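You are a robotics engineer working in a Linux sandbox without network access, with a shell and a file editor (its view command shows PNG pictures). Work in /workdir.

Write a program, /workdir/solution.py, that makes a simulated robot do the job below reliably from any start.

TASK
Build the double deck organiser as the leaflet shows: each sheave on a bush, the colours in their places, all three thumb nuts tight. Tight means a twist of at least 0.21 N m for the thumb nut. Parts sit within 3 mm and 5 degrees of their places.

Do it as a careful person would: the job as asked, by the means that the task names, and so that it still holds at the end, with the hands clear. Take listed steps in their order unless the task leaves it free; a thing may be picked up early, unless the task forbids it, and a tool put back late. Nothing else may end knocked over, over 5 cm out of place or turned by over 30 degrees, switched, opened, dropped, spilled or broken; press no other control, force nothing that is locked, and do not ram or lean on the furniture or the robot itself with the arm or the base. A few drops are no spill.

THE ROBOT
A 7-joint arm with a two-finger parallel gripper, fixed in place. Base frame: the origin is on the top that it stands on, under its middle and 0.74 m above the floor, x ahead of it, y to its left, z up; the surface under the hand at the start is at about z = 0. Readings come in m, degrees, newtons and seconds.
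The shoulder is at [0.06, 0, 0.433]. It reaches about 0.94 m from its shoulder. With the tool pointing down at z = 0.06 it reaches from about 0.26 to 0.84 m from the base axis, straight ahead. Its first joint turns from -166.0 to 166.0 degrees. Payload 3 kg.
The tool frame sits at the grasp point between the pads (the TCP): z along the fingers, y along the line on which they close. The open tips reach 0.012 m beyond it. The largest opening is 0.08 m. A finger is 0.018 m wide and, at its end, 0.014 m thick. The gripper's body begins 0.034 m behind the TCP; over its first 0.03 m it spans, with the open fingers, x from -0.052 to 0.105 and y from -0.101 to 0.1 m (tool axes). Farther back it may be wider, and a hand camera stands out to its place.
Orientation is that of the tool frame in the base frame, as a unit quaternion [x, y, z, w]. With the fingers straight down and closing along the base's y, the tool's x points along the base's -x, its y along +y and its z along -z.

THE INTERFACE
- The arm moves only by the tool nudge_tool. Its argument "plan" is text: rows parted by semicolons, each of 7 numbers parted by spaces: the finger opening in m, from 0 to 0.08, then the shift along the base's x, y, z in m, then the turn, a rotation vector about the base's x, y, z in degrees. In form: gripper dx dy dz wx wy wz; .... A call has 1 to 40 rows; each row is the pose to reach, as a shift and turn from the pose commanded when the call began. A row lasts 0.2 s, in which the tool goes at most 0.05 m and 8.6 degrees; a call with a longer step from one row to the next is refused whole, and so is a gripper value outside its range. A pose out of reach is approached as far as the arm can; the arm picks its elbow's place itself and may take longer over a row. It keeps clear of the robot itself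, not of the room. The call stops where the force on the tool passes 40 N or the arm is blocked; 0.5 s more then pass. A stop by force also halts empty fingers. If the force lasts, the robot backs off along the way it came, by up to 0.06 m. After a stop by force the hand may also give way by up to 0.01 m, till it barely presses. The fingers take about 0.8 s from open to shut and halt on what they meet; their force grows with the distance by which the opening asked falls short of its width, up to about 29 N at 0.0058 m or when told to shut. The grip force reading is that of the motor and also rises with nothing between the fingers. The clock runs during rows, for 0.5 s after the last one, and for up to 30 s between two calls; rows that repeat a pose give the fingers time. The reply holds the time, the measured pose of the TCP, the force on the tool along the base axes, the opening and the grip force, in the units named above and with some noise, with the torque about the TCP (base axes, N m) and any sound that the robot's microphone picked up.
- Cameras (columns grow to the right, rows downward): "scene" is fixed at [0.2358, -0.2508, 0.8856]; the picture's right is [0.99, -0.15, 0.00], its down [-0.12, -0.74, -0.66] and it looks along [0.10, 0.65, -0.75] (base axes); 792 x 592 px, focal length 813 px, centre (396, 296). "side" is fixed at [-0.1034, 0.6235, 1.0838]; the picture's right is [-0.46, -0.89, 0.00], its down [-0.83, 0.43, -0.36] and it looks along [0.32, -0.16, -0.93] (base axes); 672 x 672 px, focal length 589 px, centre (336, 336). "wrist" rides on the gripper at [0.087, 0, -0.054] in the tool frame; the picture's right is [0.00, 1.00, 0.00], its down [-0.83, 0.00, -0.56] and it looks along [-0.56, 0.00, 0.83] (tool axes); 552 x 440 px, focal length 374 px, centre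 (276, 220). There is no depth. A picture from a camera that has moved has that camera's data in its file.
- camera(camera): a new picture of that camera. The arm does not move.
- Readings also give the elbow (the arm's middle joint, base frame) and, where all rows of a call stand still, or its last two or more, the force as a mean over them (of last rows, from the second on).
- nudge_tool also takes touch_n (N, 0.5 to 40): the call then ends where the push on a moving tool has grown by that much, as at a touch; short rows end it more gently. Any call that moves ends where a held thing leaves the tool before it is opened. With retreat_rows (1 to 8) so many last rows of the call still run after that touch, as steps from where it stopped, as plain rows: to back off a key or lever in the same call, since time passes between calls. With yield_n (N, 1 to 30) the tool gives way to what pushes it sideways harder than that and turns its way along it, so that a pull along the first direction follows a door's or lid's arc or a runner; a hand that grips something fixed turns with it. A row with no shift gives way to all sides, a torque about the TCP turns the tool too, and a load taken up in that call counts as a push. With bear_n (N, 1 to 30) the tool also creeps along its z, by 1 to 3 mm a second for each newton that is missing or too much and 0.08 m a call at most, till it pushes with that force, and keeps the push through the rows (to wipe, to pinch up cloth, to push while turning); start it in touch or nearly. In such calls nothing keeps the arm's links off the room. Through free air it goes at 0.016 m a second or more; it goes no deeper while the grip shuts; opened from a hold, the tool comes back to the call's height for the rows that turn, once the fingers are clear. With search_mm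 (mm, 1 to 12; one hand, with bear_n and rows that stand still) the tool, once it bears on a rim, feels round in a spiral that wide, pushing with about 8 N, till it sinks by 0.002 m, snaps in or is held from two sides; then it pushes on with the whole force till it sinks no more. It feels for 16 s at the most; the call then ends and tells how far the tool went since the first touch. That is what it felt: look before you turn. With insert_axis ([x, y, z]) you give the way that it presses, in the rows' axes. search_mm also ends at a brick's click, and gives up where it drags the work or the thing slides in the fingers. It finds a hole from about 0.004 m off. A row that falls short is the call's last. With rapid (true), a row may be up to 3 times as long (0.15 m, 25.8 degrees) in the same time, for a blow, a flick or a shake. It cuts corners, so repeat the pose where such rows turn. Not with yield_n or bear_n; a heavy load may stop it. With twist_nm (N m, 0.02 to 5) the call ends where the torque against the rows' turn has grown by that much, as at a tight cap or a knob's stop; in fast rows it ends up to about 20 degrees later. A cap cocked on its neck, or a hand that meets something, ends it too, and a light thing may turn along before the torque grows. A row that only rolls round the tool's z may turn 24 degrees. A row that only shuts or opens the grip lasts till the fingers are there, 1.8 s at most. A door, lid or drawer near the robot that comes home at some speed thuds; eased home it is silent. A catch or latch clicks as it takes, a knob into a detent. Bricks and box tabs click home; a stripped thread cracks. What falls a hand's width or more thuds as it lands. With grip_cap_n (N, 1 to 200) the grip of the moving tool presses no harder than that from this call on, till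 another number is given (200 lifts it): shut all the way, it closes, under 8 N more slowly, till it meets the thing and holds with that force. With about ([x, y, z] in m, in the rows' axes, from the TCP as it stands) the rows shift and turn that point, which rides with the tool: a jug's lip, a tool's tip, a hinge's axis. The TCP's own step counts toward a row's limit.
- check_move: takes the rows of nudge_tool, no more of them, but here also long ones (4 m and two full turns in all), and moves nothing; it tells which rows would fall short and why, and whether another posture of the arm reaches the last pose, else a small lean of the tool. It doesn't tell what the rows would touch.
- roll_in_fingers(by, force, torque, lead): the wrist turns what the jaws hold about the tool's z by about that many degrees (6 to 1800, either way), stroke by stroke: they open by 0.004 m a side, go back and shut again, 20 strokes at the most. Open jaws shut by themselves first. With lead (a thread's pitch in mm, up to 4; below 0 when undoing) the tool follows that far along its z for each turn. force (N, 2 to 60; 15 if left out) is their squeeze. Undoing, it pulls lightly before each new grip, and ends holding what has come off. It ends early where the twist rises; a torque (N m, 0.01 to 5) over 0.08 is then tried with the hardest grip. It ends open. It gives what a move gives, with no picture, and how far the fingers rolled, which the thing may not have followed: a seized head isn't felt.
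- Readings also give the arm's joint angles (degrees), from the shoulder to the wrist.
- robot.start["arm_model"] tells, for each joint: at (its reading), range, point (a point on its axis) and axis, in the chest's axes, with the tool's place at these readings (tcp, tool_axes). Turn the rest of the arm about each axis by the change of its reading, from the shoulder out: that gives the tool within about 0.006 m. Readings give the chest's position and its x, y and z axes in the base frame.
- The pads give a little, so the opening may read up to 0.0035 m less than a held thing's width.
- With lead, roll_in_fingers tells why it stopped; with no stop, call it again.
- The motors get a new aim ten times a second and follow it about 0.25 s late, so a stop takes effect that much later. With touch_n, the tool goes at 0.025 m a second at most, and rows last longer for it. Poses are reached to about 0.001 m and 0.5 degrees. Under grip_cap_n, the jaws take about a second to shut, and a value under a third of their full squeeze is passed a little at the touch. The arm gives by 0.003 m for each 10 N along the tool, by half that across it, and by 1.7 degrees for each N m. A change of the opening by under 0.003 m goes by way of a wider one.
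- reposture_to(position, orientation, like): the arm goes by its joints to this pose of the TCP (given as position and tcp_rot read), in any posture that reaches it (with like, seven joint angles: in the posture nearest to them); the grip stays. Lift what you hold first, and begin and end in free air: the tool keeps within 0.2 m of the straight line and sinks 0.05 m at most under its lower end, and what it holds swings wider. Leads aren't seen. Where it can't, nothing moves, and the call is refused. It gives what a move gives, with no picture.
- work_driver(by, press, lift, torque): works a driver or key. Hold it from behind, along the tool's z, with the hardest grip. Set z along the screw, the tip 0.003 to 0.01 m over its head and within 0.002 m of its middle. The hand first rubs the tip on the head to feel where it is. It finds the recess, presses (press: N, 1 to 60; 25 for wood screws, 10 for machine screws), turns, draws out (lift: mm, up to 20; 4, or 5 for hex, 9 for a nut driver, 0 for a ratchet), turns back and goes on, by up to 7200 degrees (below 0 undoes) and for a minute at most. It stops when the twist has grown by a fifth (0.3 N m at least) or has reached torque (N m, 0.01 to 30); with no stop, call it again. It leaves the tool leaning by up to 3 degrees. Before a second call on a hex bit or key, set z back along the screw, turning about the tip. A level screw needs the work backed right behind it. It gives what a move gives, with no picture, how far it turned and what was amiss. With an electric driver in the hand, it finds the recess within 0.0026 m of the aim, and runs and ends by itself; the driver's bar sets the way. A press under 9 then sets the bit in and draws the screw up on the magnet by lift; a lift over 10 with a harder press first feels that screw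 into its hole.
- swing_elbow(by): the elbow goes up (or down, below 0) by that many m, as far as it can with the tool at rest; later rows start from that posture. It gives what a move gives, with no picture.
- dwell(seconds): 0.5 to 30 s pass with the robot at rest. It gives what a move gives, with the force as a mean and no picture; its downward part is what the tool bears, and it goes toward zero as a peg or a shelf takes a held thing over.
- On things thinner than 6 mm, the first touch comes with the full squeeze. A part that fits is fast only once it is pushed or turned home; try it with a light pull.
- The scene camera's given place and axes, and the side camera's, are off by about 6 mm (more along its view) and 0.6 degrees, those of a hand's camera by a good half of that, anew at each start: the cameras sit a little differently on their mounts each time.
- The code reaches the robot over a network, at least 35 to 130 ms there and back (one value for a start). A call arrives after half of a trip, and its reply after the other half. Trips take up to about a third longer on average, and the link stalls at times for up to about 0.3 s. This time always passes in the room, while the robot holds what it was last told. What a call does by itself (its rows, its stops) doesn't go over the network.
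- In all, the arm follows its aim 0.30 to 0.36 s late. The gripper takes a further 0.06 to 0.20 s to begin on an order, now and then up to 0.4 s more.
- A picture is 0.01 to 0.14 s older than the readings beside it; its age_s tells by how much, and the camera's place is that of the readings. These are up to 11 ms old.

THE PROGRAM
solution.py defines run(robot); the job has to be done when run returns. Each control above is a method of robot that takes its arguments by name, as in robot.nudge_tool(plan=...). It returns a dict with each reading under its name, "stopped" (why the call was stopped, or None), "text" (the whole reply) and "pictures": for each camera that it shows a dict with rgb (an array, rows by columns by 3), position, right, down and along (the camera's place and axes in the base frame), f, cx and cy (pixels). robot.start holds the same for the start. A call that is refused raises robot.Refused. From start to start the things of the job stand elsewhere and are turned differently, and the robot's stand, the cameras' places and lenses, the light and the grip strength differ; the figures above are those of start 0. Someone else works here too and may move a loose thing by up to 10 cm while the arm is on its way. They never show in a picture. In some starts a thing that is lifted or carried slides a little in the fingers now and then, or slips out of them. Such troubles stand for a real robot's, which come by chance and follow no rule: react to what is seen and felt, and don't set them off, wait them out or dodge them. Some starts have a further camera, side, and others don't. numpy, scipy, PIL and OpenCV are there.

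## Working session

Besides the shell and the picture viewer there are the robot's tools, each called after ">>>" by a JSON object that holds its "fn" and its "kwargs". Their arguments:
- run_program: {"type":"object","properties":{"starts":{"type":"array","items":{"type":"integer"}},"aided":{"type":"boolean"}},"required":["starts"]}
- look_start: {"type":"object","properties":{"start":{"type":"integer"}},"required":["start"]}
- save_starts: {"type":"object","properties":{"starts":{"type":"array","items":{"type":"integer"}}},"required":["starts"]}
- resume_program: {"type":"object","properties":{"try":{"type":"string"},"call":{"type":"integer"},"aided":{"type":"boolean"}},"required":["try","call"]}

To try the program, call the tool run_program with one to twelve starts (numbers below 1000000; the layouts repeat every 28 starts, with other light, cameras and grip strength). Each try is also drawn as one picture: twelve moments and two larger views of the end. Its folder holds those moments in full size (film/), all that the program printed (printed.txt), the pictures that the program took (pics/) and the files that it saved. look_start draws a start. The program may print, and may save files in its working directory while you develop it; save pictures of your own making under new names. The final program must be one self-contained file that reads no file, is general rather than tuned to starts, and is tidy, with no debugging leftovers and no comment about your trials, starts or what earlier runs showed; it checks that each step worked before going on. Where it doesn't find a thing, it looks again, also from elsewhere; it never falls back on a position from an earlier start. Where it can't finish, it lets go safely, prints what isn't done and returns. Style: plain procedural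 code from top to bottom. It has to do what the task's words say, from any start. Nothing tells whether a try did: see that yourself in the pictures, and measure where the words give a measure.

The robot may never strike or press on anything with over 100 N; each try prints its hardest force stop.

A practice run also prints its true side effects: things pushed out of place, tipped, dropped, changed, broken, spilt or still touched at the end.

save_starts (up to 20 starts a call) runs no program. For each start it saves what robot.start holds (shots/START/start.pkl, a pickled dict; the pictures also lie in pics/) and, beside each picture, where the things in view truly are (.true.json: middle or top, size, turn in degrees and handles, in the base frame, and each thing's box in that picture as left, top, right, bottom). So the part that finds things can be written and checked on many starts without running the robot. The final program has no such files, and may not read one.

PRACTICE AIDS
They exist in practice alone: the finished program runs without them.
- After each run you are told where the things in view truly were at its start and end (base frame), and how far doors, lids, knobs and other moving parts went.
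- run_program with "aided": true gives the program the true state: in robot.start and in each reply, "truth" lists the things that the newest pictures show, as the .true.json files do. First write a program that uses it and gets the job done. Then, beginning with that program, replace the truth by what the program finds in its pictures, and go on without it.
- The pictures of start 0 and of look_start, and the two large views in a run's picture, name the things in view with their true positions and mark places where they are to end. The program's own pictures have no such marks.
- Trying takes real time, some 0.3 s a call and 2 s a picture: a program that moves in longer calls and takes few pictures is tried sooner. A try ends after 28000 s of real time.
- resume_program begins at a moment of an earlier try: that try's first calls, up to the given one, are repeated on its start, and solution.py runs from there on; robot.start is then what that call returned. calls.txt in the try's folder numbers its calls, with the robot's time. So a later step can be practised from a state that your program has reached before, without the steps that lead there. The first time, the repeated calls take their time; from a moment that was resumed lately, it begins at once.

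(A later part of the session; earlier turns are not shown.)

```bash
cd /workdir && cat src/i_work.py
```

```text
# ---------------------------------------------------------------- keeping track of the parts

def forget(job, part):
    job["parts"] = [other for other in job["parts"] if other is not part]


def missing(job, name):
    return sum(part["name"] == name for part in job["parts"]) < sum(step[0] == name for step in job["steps"])


def level_finds(job, views, centre, half, with_plates):
    """The parts that these views show standing level round a place, unless something hides them."""
    found = find_rings(views, centre, half, 0.001, job["tint"])
    if with_plates:
        found += find_plates(views, centre, half, 0.002, job["tint"])
    heights, eyes = solid_heights(dict(job, parts=[])), np.array([view["eye"] for view in views])
    return [part for part in sift_finds(job, found) if in_sight(job["room"], heights, eyes, part["at"] + 0.014 * UP).any()]


def update_parts(job, views, found):
    """Forget the parts that have left their places, and take in the finds that make up for missing ones."""
    for part in job["parts"]:
        table, seen = table_votes(views, 0.7 * body(part)[None] + 0.3 * part["at"])
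        doubted = table.sum() > 0.3 * seen.sum() + 3 or any(
            other["name"] == part["name"] and overlap(part, other) for other in found)
        if doubted and pin_down(views, part, 0.004)["score"] < 0.35:
            forget(job, part)
    for part in found:
        if missing(job, part["name"]) and not any(overlap(part, other) for other in job["parts"]):
            job["parts"].append(part)


def could_lie(job, kind, places):
    """For each place, whether a part's middle could be there: clear of the solid things, and borne by something."""
    under = cells(job["room"], places)
    floor = solid_heights(job).clip(0)[under]
    support = cv2.dilate(height_map(job).clip(0), disc(15))[under]
    return ((places[:, 2] > floor + HEIGHT[kind] / 2 - 0.003) & (places[:, 2] < support + WIDTH[kind] / 2 + 0.005)
            & (np.hypot(*places[:, :2].T) < 0.95))


def believable(job, views, found, least):
    """The finds that fit the pictures and what is known of the table; of those in one place, the best."""
    kept = []
    for part, possible in zip(found, could_lie(job, found[0]["kind"], np.array([part["at"] for part in found]))):
        if (possible and part["score"] > least and all(np.linalg.norm(part["at"] - other["at"]) > 0.012 for other in kept)
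                and has_its_colour(views, part)):
            kept.append(part)
    return kept


def find_fallen(job, views, name, centre):
    """The likeliest parts of this name round a place, in any pose."""
    kind = name.split()[-1]
    grid = level_grid(centre, 0.08 if kind == "plate" else 0.22, 0.004, HEIGHT[kind] / 2)
    spots = (grid[:, :, None] + np.arange(0.0, 0.095, 0.004)[:, None] * UP).reshape(-1, 3)
    spots = spots[could_lie(job, kind, spots)]
    if not len(spots):
        return []
    views = [without_long_edges(view, kind, centre) for view in views]
    if kind != "plate":
        spots = spots[np.argsort(-roundness(views, kind, spots))[:{"bush": 3000, "nut": 5000, "sheave": 15000}[kind]]]
    count = min(40000 + 10 * len(spots), 160000)
    return believable(job, views, find_poses(views, name, spots, count, job["base"][2], 20.0), 0.3)


def refit(job, views, part):
    """The whole pose of a part, from close views of where it was expected. None if it is not there."""
    spots = part["at"] + np.mgrid[-3:4, -3:4, -3:4].reshape(3, -1).T * 0.004
    views = [without_hidden(job["room"], solid_heights(job), without_long_edges(view, part["kind"], part["at"]), part["at"][2])
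             for view in views]
    found = believable(job, views, find_poses(views, part["name"], spots, 12000, bearing(part["axes"][:, 0]), 3.0), 0.4)
    return dict(found[0], tries=part["tries"]) if found else None


def inspect(job, part):
    """Look at a part closely from three sides. None if it is not there."""
    forget(job, part)
    views = look_round(job, part["at"], part["at"][2] + 0.17, 3)
    seen = refit(job, views, part) if views else None
    trace(job, "inspect", views=[views], part=part, seen=seen, name=part["name"], parts=job["parts"], built=job["built"])
    if seen:
        job["parts"].append(seen)
        carve_rack(job["room"], views, seen)
    return seen


def search_places(job, centre):
    """Places to look at, from a centre outward over the table."""
    grid = level_grid(centre, 0.6, 0.2, 0.008, job["base"][2]).reshape(-1, 3)
    near_table = cv2.dilate((job["room"]["bare"] & job["room"]["open"]).astype(np.uint8), disc(40))[cells(job["room"], grid)]
    heights = solid_heights(job)[cells(job["room"], grid)]
    places = grid[(near_table > 0) & (heights < 0.1) & (np.linalg.norm(grid[:, :2] - job["base"][:2], axis=1) < 0.55)]
    return [np.r_[centre[:2], 0.008], *sorted(places, key=lambda place: np.linalg.norm(place[:2] - centre[:2]))[:14]]


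def search(job, name):
    """Look for a part where it was last, and then farther off. None if it is nowhere to be seen."""
    centre = job["base"] if job["lost"] is None else job["lost"]
    job["lost"], ruled_out = None, []
    set_fingers(job, 0.08)
    for place in search_places(job, centre):
        place[2] += np.clip(height_map(job)[cells(job["room"], place)], 0.0, STUD_TOP)
        views = look_round(job, place, 0.32, 3)
        if not views:
            continue
        found = level_finds(job, views, place, 0.26, "plate" in name)
        known = [id(part) for part in job["parts"]]
        update_parts(job, views, found)
        for fallen in (False, True):
            if fallen:
                candidates = find_fallen(job, views, name, place)
            else:
                candidates = [part for part in job["parts"] if part["name"] == name and id(part) not in known]
            trace(job, "search", views=[views], found=candidates, name=name, place=np.round(place, 3), parts=job["parts"], built=job["built"])
            for candidate in candidates[:3]:
                forget(job, candidate)
                if all(np.linalg.norm(candidate["at"] - other) > 0.008 for other in ruled_out):
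                    part = inspect(job, candidate)
                    if part:
                        return part
                    ruled_out.append(candidate["at"])
    return None


def look_from_above(job, part):
    """The part as the camera shows it from over the grip. None unless that is plainly it."""
    views = [view_with_table(job)]
    seen = pin_down(views, part, 0.006)
    trace(job, "close", views=[views], part=part, seen=seen, shift=np.round(1e3 * (seen["at"] - part["at"]), 1))
    if seen["score"] < 0.55 or not has_its_colour(views, seen):
        return None
    forget(job, part)
    job["parts"].append(seen)
    return seen


def next_part(job, name, stud):
    """The part of this name to deal with next, freshly seen from close by. None if it is not found."""
    alike = [part for part in job["parts"] if part["name"] == name]
    if missing(job, name) and (job["lost"] is not None or not alike):
        part = search(job, name)
        return part if part and stud_through(job, part) in (None, stud) else None
    if not alike:
        return None
    part = min(alike, key=lambda part: ({stud: 0, None: 1}.get(stud_through(job, part), 2), 0.5 * part["sure"]
                                        + 0.1 * part["tries"] + np.linalg.norm(part["at"][:2] - job["base"][:2])))
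    choice = part["sure"] and hover_to_grip(job, part)
    seen = (choice and not choice["hidden"] and look_from_above(job, part)) or inspect(job, part)
    job["lost"] = None if seen else part["at"]
    return seen


# ---------------------------------------------------------------- picking up and setting down

def holds(job):
    return job["reading"]["opening"] > 0.003


def holds_squarely(job):
    return job["held"]["square"] and abs(job["reading"]["opening"] + 0.001 - job["held"]["width"]) < 0.003


def held_part(job):
    """The held part, where the fingers have it now."""
    axes = measured_axes(job)
    return dict(job["held"]["part"], at=job["reading"]["position"] + axes @ job["held"]["offset"], axes=axes @ job["held"]["axes"])


def check_for_loss(job):
    if job["held"] and not holds(job):
        print("the", job["held"]["part"]["name"], "left the fingers")
        trace(job, "LOSS", name=job["held"]["part"]["name"], pose=np.round(job["pose"], 3))
        job["lost"], job["held"] = job["pose"][:3].copy(), None


def lower(job, pose, touch, step):
    """Go down to a pose, or till something is in the way. True if the tool got there."""
    return move(job, pose, step, touch_n=touch) or job["pose"][2] < pose[2] + 0.001


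def rise_to(job, height):
    for _ in range(2):
        if job["pose"][2] < height - 0.002:
            move(job, np.r_[job["pose"][:2], height, job["pose"][3:]], 0.02)
            check_for_loss(job)


def view_of_hand(job):
    view = take_view(job)
    view["free"][:] = True
    return view


def close_on(job, part, width, square):
    """Shut the fingers on a part and note where it is between them. True if they hold it."""
    if abs(set_fingers(job, 0.0) + 0.001 - width) > (0.003 if square else 0.005):
        set_fingers(job, min(max(width, job["reading"]["opening"]) + 0.008, 0.08))
        return False
    axes = measured_axes(job)
    offset = (part["at"] - job["reading"]["position"]) @ axes * [1, 0, 1]
    job["held"] = {"part": part, "offset": offset, "axes": axes.T @ part["axes"], "width": width, "square": square,
                   "points": (body(part) - part["at"]) @ axes + offset, "grip": job["pose"].copy(),
                   "lean": lean_in_hand(part, job["pose"][None])[0]}
    if square:
        job["held"]["axes"] = TOOL_DOWN
    return True


def check_grip(job):
    """See where along the pads the part has come to lie."""
    view, expected = view_of_hand(job), held_part(job)
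    seen = pin_down([view], expected, 0.006)
    shift = (seen["at"] - expected["at"]) @ measured_axes(job) * (seen["score"] > 0.35)
    trace(job, "inhand", view=view, part=expected, shift=np.round(1e3 * shift, 2), score=round(seen["score"], 2))
    job["held"]["seen"] = job["held"]["offset"] + shift
    job["held"]["offset"][0] += shift[0] * (1.0 if abs(shift[0]) > 0.0012 else 0.5)


def check_slide(job):
    """See whether the part has slid down between the pads, and allow for it."""
    view, part = view_of_hand(job), held_part(job)
    drops = np.arange(-0.001, 0.012, 0.00025)
    places = job["reading"]["position"] + measured_axes(job) @ job["held"]["seen"] - drops[:, None] * UP
    scores = pose_scores([view], part["kind"], places, np.tile(part["axes"], (len(drops), 1, 1)), False)
    trace(job, "slide", view=view, part=part, drop=round(1e3 * drops[scores.argmax()], 2), score=round(scores.max(), 2))
    if scores.max() > 0.3 and drops[scores.argmax()] > 0.0008:
        job["held"]["offset"][2] += drops[scores.argmax()]


def hover_over(job, choices):
    """Go over the best of these choices with the fingers opened to suit. None if there is none."""
    if choices and choices[0]["opening"] < job["opening"] - 0.0005:
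        set_fingers(job, choices[0]["opening"])
    choice = go_to_best(job, choices, HOVER)
    if choice and abs(job["opening"] - choice["opening"]) > 0.0005:
        set_fingers(job, choice["opening"])
    return choice


def hover_to_grip(job, part):
    plain = [choice for choice in grip_choices(job, part, False) if choice["cost"] < 5.5 and choice["square"]]
    return hover_over(job, plain) or hover_over(job, grip_choices(job, part, True))


def drag(job, part):
    """Draw a part out of a place where the fingers cannot get round it."""
    choice = hover_over(job, drag_choices(job, part))
    trace(job, "drag", name=part["name"], choice=choice)
    if not choice:
        return
    pose = choice["pose"]
    lower(job, shifted(pose, 0.02 * UP), 4.0, 0.02)
    if not move(job, shifted(pose, -0.004 * UP), 0.002, touch_n=3.0) and job["pose"][2] < pose[2] + 0.015:
        start = job["pose"].copy()
        send(job, np.array([shifted(start, share * choice["way"]) for share in np.linspace(0, 1, 40)]),
             bear_n=3.0, insert_axis=[0.0, 0.0, -1.0])
        adopt_measured_pose(job)
        part["at"] = part["at"] + (job["pose"] - start)[:3] * [1, 1, 0]
    rise_to(job, pose[2] + HOVER)


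def pick(job, part):
    """Grip a part and lift it, or else draw it into the open. True if it is in the hand."""
    choice = hover_to_grip(job, part)
    part["sure"], part["tries"] = False, part["tries"] + 1
    if not choice:
        if stud_through(job, part) is None:
            drag(job, part)
        return False
    pose = choice["pose"]
    trace(job, "grip", name=part["name"], cost=round(choice["cost"], 1), width=choice["width"], opening=round(choice["opening"], 3), square=choice["square"], pose=np.round(pose, 4))
    if (lower(job, shifted(pose, 0.02 * UP), 6.0, 0.02) and lower(job, pose, 4.0, 0.005)
            and close_on(job, part, choice["width"], choice["square"])):
        forget(job, part)
        if choice["square"]:
            check_grip(job)
    rise_to(job, pose[2] + HOVER)
    return job["held"] is not None


def let_go(job):
    job["held"] = None
    set_fingers(job, min(job["reading"]["opening"] + 0.009, 0.08))


def set_down(job):
    """Put the held part on a clear spot of the table or, failing that, back where it was."""
    choice = go_to_best(job, set_down_choices(job), 0.05)
    if not choice and holds(job):
        choice = go_to_best(job, [{"pose": job["held"]["grip"]}], HOVER)
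    trace(job, "setdown", choice=choice, lean=round(job["held"]["lean"]))
    if choice and lower(job, shifted(choice["pose"], 0.015 * UP), 6.0, 0.015):
        lower(job, shifted(choice["pose"], -0.002 * UP), 3.0, 0.003)
    check_for_loss(job)
    if choice and job["held"]:
        job["parts"].append(held_part(job))
        let_go(job)
    rise_to(job, 0.1)


# ---------------------------------------------------------------- putting the parts in their places

def over_stud(job, stud, height, offset):
    """Poses with a point of the tool at a height on a stud's line and the jaws across the row, the nearer first."""
    place = on_base(job["base"], [stud, 0.0, height])
    yaws = yaw_within_range(job["base"][2] + np.array([0.0, 180.0]), place)
    costs = abs(yaws - job["pose"][3]) + 9 * (abs(yaws - bearing(place) - np.mean(YAW_RANGE)) - 125).clip(0)
    poses = [np.r_[place, yaw, 0.0, 0.0] for yaw in yaws[np.argsort(costs)]]
    return [shifted(pose, -tool_axes(pose) @ offset) for pose in poses]


def go_over_stud(job, stud, height, offset):
    return go_to_best(job, [{"pose": pose} for pose in over_stud(job, stud, height, offset)], 0.0) is not None


def foot(job):
    """The middle of the held part's underside, in the tool's frame."""
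    return job["held"]["offset"] + HEIGHT[job["held"]["part"]["kind"]] / 2 * UP


def underside(job):
    return job["reading"]["position"][2] - foot(job)[2]


def bring_over(job, stud):
    """Carry the held part to just over its stud. True if it is still squarely in the hand."""
    if not (holds_squarely(job) and go_over_stud(job, stud, STUD_TOP + 0.018, foot(job)) and holds_squarely(job)):
        return False
    check_slide(job)
    lower(job, over_stud(job, stud, STUD_TOP + 0.004, foot(job))[0], 6.0, 0.006)
    return holds_squarely(job)


def rub(job):
    """Bear on the held part and work it about a little."""
    angles = np.linspace(0, 6 * np.pi, 36)
    wobble = np.zeros((len(angles), 6))
    wobble[:, 0], wobble[:, 1], wobble[:, 3] = 0.0012 * np.cos(angles), 0.0012 * np.sin(angles), 0.8 * np.sin(1.7 * angles)
    send(job, job["pose"] + abs(np.sin(angles / 6))[:, None] ** 0.5 * wobble, bear_n=8.0)


def feel_down(job, stud, seat):
    """Feel the held part down its stud, working it free where it catches. True if it is well on."""
    kind = job["held"]["part"]["kind"]
    floor = max(NUT_START if kind == "nut" else seat, LOWEST_TCP - foot(job)[2])
    on = {"nut": NUT_START + 0.002, "sheave": seat + HEIGHT["bush"] - 0.004}.get(kind, STUD_TOP - 0.01)
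    goal = over_stud(job, stud, floor - 0.001, foot(job))[0]
    catches = 0
    while catches < 4 and holds_squarely(job) and underside(job) > floor + 0.0012:
        before = underside(job)
        move(job, goal, 0.003, touch_n=8.0)
        trace(job, "insert", name=job["held"]["part"]["name"], under=round(underside(job), 4), force=job["reading"]["force"], off=np.round(1e3 * (job["reading"]["position"] - goal[:3]), 1))
        if holds_squarely(job) and underside(job) > max(before - 0.001, floor + 0.0012):
            catches += 1
            if catches % 2:
                send(job, np.array([job["pose"]] * 3), bear_n=8.0, search_mm=2.0 if underside(job) < on else 5.0)
            else:
                rub(job)
            adopt_measured_pose(job)
            trace(job, "catch", n=catches, stopped=job["reading"]["stopped"], under=round(underside(job), 4))
        goal[:2] = job["pose"][:2]
    return holds_squarely(job) and underside(job) < on


def feel_top(job, part, stud, seat):
    """Press on a part with the finger tips, either side of the stud. How far is its top above where it belongs?"""
    top = seat + HEIGHT[part["kind"]]
    pose = over_stud(job, stud, top - 0.003, TIP * UP)[0]
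    rise_to(job, max(job["pose"][2], top + TIP) + 0.018)
    job["opening"] = 0.028 if part["kind"] == "sheave" else 0.0135
    move(job, np.r_[pose[:2], job["pose"][2], pose[3:]], 0.015)
    set_fingers(job, job["opening"])
    touched = not move(job, pose, 0.003, touch_n=6.0) or job["reading"]["force"][2] > 2.5
    excess = job["reading"]["position"][2] - TIP - top
    trace(job, "feel", name=part["name"], excess=round(1e3 * excess, 1), force=job["reading"]["force"], touched=touched)
    rise_to(job, max(STUD_TOP + 0.04, job["pose"][2] + 0.02))
    return excess if touched else -1.0


def grip_again(job, part, stud, height):
    """Take hold of a part that sits on its stud with its underside at this height."""
    kind = part["kind"]
    part = dict(part, at=on_base(job["base"], [stud, 0.0, height + HEIGHT[kind] / 2]), axes=turn_z(job["base"][2]))
    pose = over_stud(job, stud, max(height + 0.003 * (kind != "plate"), LOWEST_TCP - TIP), TIP * UP)[0]
    set_fingers(job, WIDTH[kind] + 0.014)
    move(job, np.r_[pose[:2], job["pose"][2], pose[3:]], 0.015)
    return lower(job, pose, 6.0, 0.005) and close_on(job, part, WIDTH[kind], True)


def roll(job, **how):
    """Turn the nut in the fingers. Why that ended early, or None."""
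    job["reading"] = job["robot"].roll_in_fingers(force=25, **how)
    job["opening"] = job["reading"]["opening"]
    adopt_measured_pose(job)
    trace(job, "roll", rolled=job["reading"].get("fingers rolled"), stopped=job["reading"]["stopped"], pose=np.round(job["pose"], 4))
    return job["reading"]["stopped"]


def bears_twist(job, start, twist):
    """Grip the nut afresh and turn it on slowly. True if it resists with this twist."""
    set_fingers(job, 0.04)
    move(job, start)
    gripped = abs(set_fingers(job, 0.0) - WIDTH["nut"]) < 0.004
    borne = job["reading"]["ft_torque"][2]
    send(job, job["pose"] - np.arange(1, 41)[:, None] * [0, 0, 0, 0.4, 0, 0], twist_nm=max(twist - borne, 0.02))
    trace(job, "twist", before=borne, turned=round(job["pose"][3] - start[3], 2), stopped=job["reading"]["stopped"], after=job["reading"]["ft_torque"][2])
    return gripped and "torque" in (job["reading"]["stopped"] or "")


def screw_down(job, seat):
    """Run the held nut down its stud and tighten it. True if it then bears the twist."""
    lowest = seat + foot(job)[2] - 0.0015
    job["held"] = None
    for _ in range(4):
        turn = (job["pose"][2] - lowest) * 1000 / PITCH * 360
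        if turn < 90 or roll(job, by=min(turn, 1800), torque=TWISTS[0], lead=PITCH):
            break
    start = np.r_[job["pose"][:3], job["pose"][3] + 8, 0.0, 0.0]
    return any(bears_twist(job, start, twist) for twist in TWISTS)


def settle(job, part, stud, seat):
    """Leave a part on its stud and check it, taking it again if it is not home. True once it is."""
    nut = part["kind"] == "nut"
    for tries_left in (3, 2, 1, 0):
        tight = nut and job["held"] is not None and screw_down(job, seat)
        let_go(job)
        excess = feel_top(job, part, stud, seat)
        if abs(excess) < 0.0013 and tight == nut:
            home = on_base(job["base"], [stud, 0.0, seat + HEIGHT[part["kind"]] / 2])
            job["built"].append(body(dict(part, at=home, axes=turn_z(job["base"][2]))))
            return True
        if not tries_left or excess < -0.002 or not grip_again(job, part, stud, seat + excess):
            break
        if tight:
            roll(job, by=-900, lead=-PITCH)
            set_fingers(job, 0.0)
        if not feel_down(job, stud, seat):
            break
    if not job["held"]:
        job["lost"] = job["pose"][:3].copy()
    return False


def put_on(job, part, stud, seat):
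    """One try at getting a part from where it is to its place. True if it is felt to sit there."""
    if stud_through(job, part) == stud and part["axes"][2, 2] > 0.85:
        if not go_over_stud(job, stud, STUD_TOP + 0.035, TIP * UP):
            return False
        forget(job, part)
    elif not (pick(job, part) and bring_over(job, stud) and feel_down(job, stud, seat)):
        return False
    return settle(job, part, stud, seat)


def fit(job, name, stud, seat):
    """Put a part of this name in its place. False if that fails time and again."""
    unseen = 0
    for _ in range(20):
        part = next_part(job, name, stud)
        if part and put_on(job, part, stud, seat):
            return True
        check_for_loss(job)
        rise_to(job, STUD_TOP + 0.04)
        if job["held"]:
            set_down(job)
        unseen = 0 if part else unseen + 1
        if job["held"] or unseen > 4:
            break
    return False


def get_to_know(job):
    """Find the base, the room round it and the parts. False if the base is not clearly seen."""
    base = locate_base(job)
    if base is None:
        return False
    wide, close = survey(job, base, WIDE_LOOKS), survey(job, base, CLOSE_LOOKS)
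    matches = match_features(wide + close)
    if len(matches) < 5:
        return False
    job["mount"], base, support = calibrate(wide + close, matches, base)
    if support < 300:
        return False
    job["base"] = base = face_label(wide + close, base)
    job["tint"] = table = table_tint(wide + close, base)
    job["room"] = room = map_room(wide, matches, base, table)
    found = find_rings(wide, base, 0.55, 0.001, table) + find_plates(wide, base, 0.45, 0.002, table)
    job["parts"] = [dict(part, sure=True) for part in sift_finds(job, found)]
    map_other_things(room, wide, base, job["parts"])
    job["built"] = [on_base(base, block((-x, -y, 0), (x, y, z), 0.05)) for x, y, z in (WOOD, BED)]
    room["studs"] = heights_of(room, [on_base(base, drum(0.004, 0.0, STUD_TOP, 0.004) + [stud, 0, 0]) for stud in STUDS])
    trace(job, "survey", base=np.round(base, 4), support=support, n=len(job["parts"]), views=(wide, close), room=job["room"], parts=job["parts"], mount=job["mount"])
    return True


def run(robot):
    steps = [(name, stud, seat) for names, seat in LAYERS for name, stud in zip(names, STUDS if len(names) == 3 else [0.0])]
    job = {"robot": robot, "reading": robot.start, "opening": 0.08, "mount": np.zeros(6), "steps": steps, "held": None, "lost": None}
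    adopt_measured_pose(job)
    if any(get_to_know(job) for _ in range(3)):
        while steps and fit(job, *steps[0]):
            steps.pop(0)
        if job["held"]:
            set_down(job)
        rise_to(job, 0.2)
    print("not done: " + ", ".join(step[0] for step in steps) if steps else "the organiser is built and its nuts are tight")
```

```bash
cd /workdir && cat src/c_pic.py src/d_cal.py src/e_parts.py
```

```text
# ---------------------------------------------------------------- pictures

def picture_edges(rgb):
    """Edges of a picture as doubled directions, in two channels."""
    level = cv2.GaussianBlur(np.log(rgb.astype(np.float32) + 25.0), (0, 0), 1.0)
    dx, dy = (cv2.Sobel(level, -1, n, 1 - n, scale=1 / 8) for n in (1, 0))
    xx, yy, xy = ((a * b).sum(axis=2) for a, b in ((dx, dx), (dy, dy), (dx, dy)))
    return np.dstack([xx - yy, 2 * xy]) / (xx + yy + 0.003)[..., None]


def take_view(job):
    """A wrist picture with the tool's pose; the lower corners show only the fingers."""
    picture = job["robot"].camera(camera="wrist")["pictures"]["wrist"]
    axes = np.column_stack([picture["right"], picture["down"], picture["along"]])
    rgb = np.ascontiguousarray(picture["rgb"])
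    height, width = rgb.shape[:2]
    rows, columns = np.mgrid[:height, :width]
    gap = 0.27 * width * job["reading"]["opening"] / 0.08 - 0.05 * width
    fingers = (rows > 0.70 * height) & (abs(columns - picture["cx"]) > gap)
    view = {"rgb": rgb, "f": picture["f"], "centre": np.array([picture["cx"], picture["cy"]]),
            "tcp": np.array(job["reading"]["position"]), "free": ~fingers, "edges": picture_edges(rgb),
            "tool": Rotation.from_matrix(axes @ CAMERA_AXES.T).as_matrix()}
    return place_camera(view, job["mount"])


def place_camera(view, mount):
    """Set the camera's place and axes from the tool's pose and the mount's error."""
    view["eye"] = view["tcp"] + view["tool"] @ (CAMERA_IN_TOOL + mount[:3])
    view["axes"] = view["tool"] @ CAMERA_AXES @ cv2.Rodrigues(np.array(mount[3:6]))[0]
    return view


def project(view, points):
    local = (points - view["eye"]) @ view["axes"]
    return view["centre"] + view["f"] * local[..., :2] / np.maximum(local[..., 2:], 1e-4)


def rays(view, pixels):
    local = np.column_stack([(pixels - view["centre"]) / view["f"], np.ones(len(pixels))])
    return local @ view["axes"].T / np.linalg.norm(local, axis=1)[:, None]


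def sample(image, pixels):
    """Values of an image at a two-dimensional array of pixels; zero outside it."""
    pixels = np.clip(pixels, -9.0, 9999.0).astype(np.float32)
    return cv2.remap(image.astype(np.float32, copy=False), pixels, None, cv2.INTER_LINEAR)


def level_grid(centre, half, cell, height, yaw=0.0):
    """Points of a level grid, rows along its y and columns along its x."""
    counts = np.round(np.broadcast_to(half, 2) / cell)
    x, y = np.meshgrid(*(np.arange(-n, n + 1) * cell for n in counts))
    return np.dstack([x, y, np.zeros_like(x)]) @ turn_z(yaw).T + [centre[0], centre[1], height]


def from_above(view, grid):
    """The picture laid onto a grid, and where on the grid it shows anything."""
    pixels = project(view, grid)
    return sample(view["rgb"], pixels), sample(view["free"], pixels) > 0.99


def redness(rgb):
    return (rgb[..., 0] - rgb[..., 1]) / (rgb[..., 0] + rgb[..., 1] + 20.0)


def box_mean(image, half, cell):
    size = tuple(2 * int(round(h / cell)) + 1 for h in half)
    return cv2.blur(image, size, borderType=cv2.BORDER_CONSTANT), size[0] * size[1]


def band_mean(image, inner, outer, cell):
    (a, small), (b, large) = box_mean(image, inner, cell), box_mean(image, outer, cell)
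    return (b * large - a * small) / (large - small)


def spot_base(view, centre, half, yaws, cell):
    """Best match for a dark bed in a wooden frame: (score, x, y, yaw)."""
    best = (-1.0, 0.0, 0.0, 0.0)
    for yaw in yaws:
        grid = level_grid(centre, half, cell, 0.018, yaw)
        rgb, seen = from_above(view, grid)
        if not seen.any():
            continue
        grey = rgb.mean(axis=2)
        wood = np.clip((redness(rgb) - np.median(redness(rgb)[seen]).clip(0, 0.06) - 0.08) / 0.1, 0, 1) * seen
        dark = np.clip((0.75 - grey / np.percentile(grey[seen], 70)) / 0.25, 0, 1) * (1 - wood) * seen
        score = (band_mean(wood, (0.098, 0.027), (0.117, 0.037), cell)
                 * abs(box_mean(dark, (0.092, 0.021), cell)[0]) ** 0.5
                 * (1 - band_mean(np.maximum(wood, ~seen), (0.122, 0.043), (0.134, 0.055), cell)))
        row, column = np.unravel_index(score.argmax(), score.shape)
        best = max(best, (float(score[row, column]), *grid[row, column, :2], yaw))
    return best


# ---------------------------------------------------------------- camera mount and base

def match_features(views):
    """Features seen in two views each, as (view, view, pixels, pixels)."""
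    sift = cv2.SIFT_create(900, contrastThreshold=0.02, enable_precise_upscale=True)
    found = []
    for view in views:
        points, looks = sift.detectAndCompute(cv2.cvtColor(view["rgb"], cv2.COLOR_RGB2GRAY),
                                              view["free"].astype(np.uint8))
        if len(points) > 10:
            found.append((view, np.array([point.pt for point in points]), looks))
    matches = []
    for n, (first, pixels1, looks1) in enumerate(found):
        for second, pixels2, looks2 in found[:n]:
            pairs = [(a.queryIdx, a.trainIdx) for a, b in cv2.BFMatcher().knnMatch(looks1, looks2, k=2)
                     if a.distance < 0.7 * b.distance]
            if len(pairs) > 5:
                i, j = np.array(pairs).T
                miss, points = cross_rays([(first, second, pixels1[i], pixels2[j])])
                good = (abs(miss) < 25) & (points[:, 2] > -0.05) & (points[:, 2] < 0.33)
                matches.append((first, second, pixels1[i[good]], pixels2[j[good]]))
    return matches


def cross_rays(matches):
    """For each match: by how many pixels its two rays miss each other, and where they meet."""
    misses, points = [], []
    for first, second, pixels1, pixels2 in matches:
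        a, b, baseline = rays(first, pixels1), rays(second, pixels2), second["eye"] - first["eye"]
        normal = np.cross(a, b)
        sine = np.linalg.norm(normal, axis=1) + 1e-9
        reach_a, reach_b = ((np.cross(baseline, ray) * normal).sum(axis=1) / sine ** 2 for ray in (b, a))
        misses.append(normal @ baseline / sine / np.hypot(reach_a, reach_b) * first["f"])
        points.append(first["eye"] + a * reach_a[:, None])
    return np.concatenate(misses), np.concatenate(points)


def on_base(base, points):
    return np.asarray(points) @ turn_z(base[2]).T + [base[0], base[1], 0.0]


def bed_outline(view, base):
    """Points of the bed's outline as this view sees it, and the same a little farther out."""
    eye = (view["eye"] - [base[0], base[1], 0.0]) @ turn_z(base[2])
    points, outward = [], []
    for axis, count in ((0, 10), (1, 24)):
        for sign in (-1, 1):
            side = np.zeros((count, 3))
            side[:, axis] = sign * BED[axis]
            side[:, 1 - axis] = np.linspace(-1, 1, count) * (BED[1 - axis] - 0.004)
            side[:, 2] = BED_EDGE[0] if sign * eye[axis] > BED[axis] else BED_EDGE[1]
            points.append(side)
            outward.append(side + sign * 0.001 * np.eye(3)[axis])
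    return on_base(base, np.concatenate(points)), on_base(base, np.concatenate(outward))


def edge_normals(view, points, outward):
    """Pixels of points on level edges, and the unit normals of those edges in the picture."""
    pixels = project(view, points)
    along = project(view, points + np.cross(UP, outward - points)) - pixels
    normals = along[:, ::-1] * [1, -1] / np.linalg.norm(along, axis=1)[:, None]
    return pixels, normals * np.sign(((project(view, outward) - pixels) * normals).sum(axis=1))[:, None]


def steepest(rises, steps):
    """Where each row of rises peaks, to a fraction of a step, and how high."""
    at = rises[:, 1:-1].argmax(axis=1) + 1
    before, peak, after = (rises[np.arange(len(at)), at + n] for n in (-1, 0, 1))
    fraction = np.clip(0.5 * (before - after) / np.minimum(before - 2 * peak + after, -1e-6), -1, 1)
    return steps[at] + fraction * (steps[1] - steps[0]), peak


def find_bed_edges(view, base, reach):
    """Where the dark bed gives way to wood, near to where its outline is expected."""
    pixels, normals = edge_normals(view, *bed_outline(view, base))
    steps = np.arange(-reach - 1.5, reach + 1.6, 0.5)
    lines = pixels[:, None] + steps[:, None] * normals[:, None]
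    red = sample(view["rgb"][..., 0], lines)
    rises = (red[:, 4:] - red[:, :-4]) / (red[:, 4:] + red[:, :-4] + 200.0)
    offsets, strength = steepest(rises, steps[2:-2])
    good = (strength > 0.05) & (sample(view["free"], lines).min(axis=1) > 0.99)
    return good, pixels + offsets[:, None] * normals, normals


def calibrate(views, matches, base):
    """Fit the error of the camera's mount and the base's pose to all views together."""
    scale = np.array([0.005] * 3 + [0.01] * 3)

    def feature_misses(mount):
        for view in views:
            place_camera(view, mount)
        return np.r_[cross_rays(matches)[0], 0.3 * mount / scale]

    def all_misses(values):
        misses = [0.5 * feature_misses(values[:6])]
        for view, (good, pixels, normals) in zip(views, edges):
            expected = project(view, bed_outline(view, values[6:9])[0])
            misses.append((((pixels - expected) * normals).sum(axis=1) - values[9])[good])
        return np.concatenate(misses)

    mount = np.zeros(6)
    for tolerance in (3.0, 1.0, 0.3):
        mount = least_squares(feature_misses, mount, loss="cauchy", f_scale=tolerance, x_scale=scale, ftol=1e-4).x
    feature_misses(mount)
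    spots = np.array([spot_base(view, base, 0.16, base[2] + np.arange(-3, 3.1), 0.001) for view in views[-5:]])
    values = np.r_[mount, np.median(spots[spots[:, 0] > 0.6 * spots[:, 0].max(), 1:], axis=0), 0.0]
    for reach in (6.0, 3.0, 2.0):
        edges = [find_bed_edges(view, values[6:9], reach) for view in views]
        values = least_squares(all_misses, values, loss="cauchy", f_scale=reach / 8, ftol=1e-5,
                               x_scale=np.r_[scale, 0.005, 0.005, 1.0, 1.0]).x
    misses = all_misses(values)[len(feature_misses(values[:6])):]
    return values[:6], values[6:9], np.count_nonzero(abs(misses) < 0.7)


def face_label(views, base):
    """The base's pose with its x toward the end that bears the orange label."""
    vote = 0.0
    for view in views:
        ends = [from_above(view, level_grid(on_base(base, [x, 0, 0]), (0.005, 0.016), 0.001, WOOD[2], base[2]))
                for x in (LABEL_X, -LABEL_X)]
        if all(seen.all() for _, seen in ends):
            first, second = (np.median(rgb[..., 0] - rgb[..., 2]) for rgb, _ in ends)
            vote += np.clip((first - second) / (abs(first) + abs(second) + 1.0), -0.1, 0.1)
    return base + [0.0, 0.0, 0.0 if vote > 0 else 180.0]


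# ---------------------------------------------------------------- finding the parts

def new_part(name, at, axes, score):
    """A loose part. It is sure only while it is known to stand level and untouched."""
    return {"kind": name.split()[-1], "name": name, "at": at, "axes": axes, "score": float(score), "tries": 0, "sure": False}


def edge_field(views, grid):
    """Edges on a level grid, as doubled directions averaged over the views, and its colours."""
    cell = np.linalg.norm(grid[0, 1] - grid[0, 0])
    field, colour, count = np.zeros(grid.shape[:2], np.complex64), 0.0, 0.0
    for view in views:
        rgb, seen = from_above(view, grid)
        cells_per_pixel = (view["eye"][2] - grid[0, 0, 2]) / view["f"] / cell
        level = cv2.GaussianBlur(np.log(rgb + 25.0), (0, 0), 0.6 * max(cells_per_pixel, 1.0))
        dx, dy = (cv2.Sobel(level, -1, n, 1 - n, scale=max(cells_per_pixel, 1.0) / 8) for n in (1, 0))
        xx, yy, xy = (np.einsum("ijk,ijk->ij", a, b) for a, b in ((dx, dx), (dy, dy), (dx, dy)))
        seen = cv2.erode(seen.astype(np.uint8), np.ones((5, 5)))
        field += seen * (xx - yy + 2j * xy) / (xx + yy + 0.004)
        colour, count = colour + rgb * seen[..., None], count + seen.astype(np.float32)
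    count = np.maximum(count, 1.0)
    return field / count, colour / count[..., None]


def circle(radius, count=72):
    """Points and normals of a circle, as complex numbers."""
    normals = np.exp(2j * np.pi * np.arange(count) / count)
    return radius * normals, normals


def rectangle(half_length, half_width):
    along, across = np.linspace(-half_length, half_length, 48), np.linspace(-half_width, half_width, 24)
    points = np.r_[along + 1j * half_width, along - 1j * half_width, 1j * across + half_length, 1j * across - half_length]
    return points, np.r_[np.full(48, 1j), np.full(48, -1j), np.ones(24), -np.ones(24)]


def outline_score(field, cell, outline, yaw=0.0):
    """For each cell, how much of the outline, centred there, lies on edges that run its way."""
    turn = np.exp(1j * np.radians(yaw))
    points, normals = outline[0] * turn / cell, outline[1] * turn
    reach = int(abs(points).max()) + 2
    kernel = np.zeros((2 * reach + 1,) * 2, np.complex64)
    for right, down in ((0, 0), (0, 1), (1, 0), (1, 1)):
        x, y = np.floor(points.real) + right, np.floor(points.imag) + down
        share = (1 - abs(points.real - x)) * (1 - abs(points.imag - y)) / len(points)
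        np.add.at(kernel, (y.astype(int) + reach, x.astype(int) + reach), share * normals ** 2)
    return sum(cv2.filter2D(np.ascontiguousarray(part(field)), -1, np.ascontiguousarray(part(kernel)),
                            borderType=cv2.BORDER_CONSTANT) for part in (np.real, np.imag))


def peaks(score, spacing, least):
    """Rows and columns of the local maxima, best first."""
    rows, columns = np.nonzero((score == ndimage.maximum_filter(score, 2 * spacing + 1)) & (score > least))
    order = np.argsort(-score[rows, columns])
    return list(zip(rows[order], columns[order]))


def colour_at(colour, row, column, offsets):
    """Median colour at offsets, in cells, from a cell."""
    return np.median(sample(colour, np.dstack([column + offsets.real, row + offsets.imag]))[0], axis=0)


def sheave_colour(tone):
    """The name of a colour, given as a multiple of the table's."""
    hue = cv2.cvtColor((tone / tone.max()).astype(np.float32)[None, None], cv2.COLOR_RGB2HSV)[0, 0, 0]
    name = min(HUES, key=lambda colour: abs(wrap(hue - HUES[colour])))
    if tone.max() > (1.15 if name == "green" else 1.5) * tone.min():
        return name
    return "white" if tone.mean() > 1.0 else "black"


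def summit(score, grid, row, column):
    """Place of a peak, finer than the grid."""
    shift = np.zeros(2)
    if 0 < row < len(score) - 1 and 0 < column < len(score.T) - 1:
        lines = np.array([score[row, column - 1:column + 2], score[row - 1:row + 2, column]])
        shift = steepest(lines, np.arange(-1.0, 2.0))[0]
    return grid[row, column, :2] + shift * np.linalg.norm(grid[0, 1] - grid[0, 0])


def table_round(colour, row, column, offsets, reference):
    """The table's colour round a thing, and the share of its surroundings that is table."""
    ring = sample(colour, np.dstack([column + offsets.real, row + offsets.imag]))[0]
    alike = (np.linalg.norm(tint(ring) - reference, axis=1) < 0.16) & (ring.min(axis=1) > 15)
    return (np.percentile(ring[alike], 70, axis=0) if alike.any() else np.ones(3)), alike.mean()


def find_rings(views, centre, half, cell, reference):
    """Bushes, sheaves and nuts that lie flat on the table."""
    grid = level_grid(centre, half, cell, 0.0138)
    field, colour = edge_field(views, grid)
    found = []
    for kind, (radius, bore, height) in RINGS.items():
        rim, hole = (outline_score(field, cell, circle(r)).clip(0) for r in (radius - 0.0004, bore + 0.0002))
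        score = np.sqrt(rim * hole)
        for row, column in peaks(score, int(radius / cell), 0.45):
            table, share = table_round(colour, row, column, circle((radius + 0.014) / cell)[0], reference)
            tone = (colour_at(colour, row, column, circle((radius + bore) / 2 / cell)[0]) + 1.0) / table
            brass = tone[1] > 1.28 * tone[2]
            if share > 0.3 and (kind == "sheave" or brass == (kind == "bush")):
                found.append(new_part(sheave_colour(tone) + " sheave" if kind == "sheave" else kind,
                                      np.r_[summit(score, grid, row, column), height / 2], np.eye(3), score[row, column]))
    return found


def plate_outline():
    holes = [(circle(PLATE_HOLE, 24)[0] + x, circle(PLATE_HOLE, 24)[1]) for x in STUDS]
    return tuple(np.concatenate(both) for both in zip(rectangle(*PLATE[:2]), *holes))


def find_plates(views, centre, half, cell, reference, yaws=range(0, 180, 2)):
    """Plates that lie level, on the rack or on the table."""
    found = []
    for rest in (RACK_TOP, 0.0):
        grid = level_grid(centre, half, cell, rest + PLATE[2] - 0.0003)
        field, colour = edge_field(views, grid)
        scores = np.array([outline_score(field, cell, plate_outline(), yaw) for yaw in yaws])
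        for row, column in peaks(scores.max(axis=0), int(0.02 / cell), 0.45):
            best = scores[:, row, column].argmax()
            turn = np.exp(1j * np.radians(yaws[best])) / cell
            table, share = table_round(colour, row, column, rectangle(0.11, 0.04)[0] * turn, reference)
            tone = np.mean(colour_at(colour, row, column, rectangle(0.085, 0.012)[0] * turn) / table)
            if share > 0.15:
                found.append(new_part("middle plate" if tone > 0.85 else "cover plate",
                                      np.r_[summit(scores[best], grid, row, column), rest + PLATE[2] / 2],
                                      turn_z(yaws[best]), scores[best, row, column]))
    return found


def overlap(first, second):
    if first["kind"] == "plate":
        first, second = second, first
    offset = first["at"] - second["at"]
    if second["kind"] == "plate":
        return (abs(offset @ second["axes"])[:2] < (PLATE[0], PLATE[1] + 0.004)).all()
    return np.hypot(*offset[:2]) < 0.4 * (WIDTH[first["kind"]] + WIDTH[second["kind"]])


def sift_finds(job, found):
    """Keep the finds that lie on the open table; where two overlap, the clearer one."""
    kept = []
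    for part in sorted(found, key=lambda p: -p["score"] - (p["kind"] == "plate")):
        from_base = abs((part["at"] - on_base(job["base"], [0, 0, 0])) @ turn_z(job["base"][2]))[:2]
        if (job["room"]["open"][cells(job["room"], part["at"])] and (from_base > WOOD[:2]).any()
                and (from_base < WORK_AREA).all() and not any(overlap(part, other) for other in kept)):
            kept.append(part)
    return kept
```

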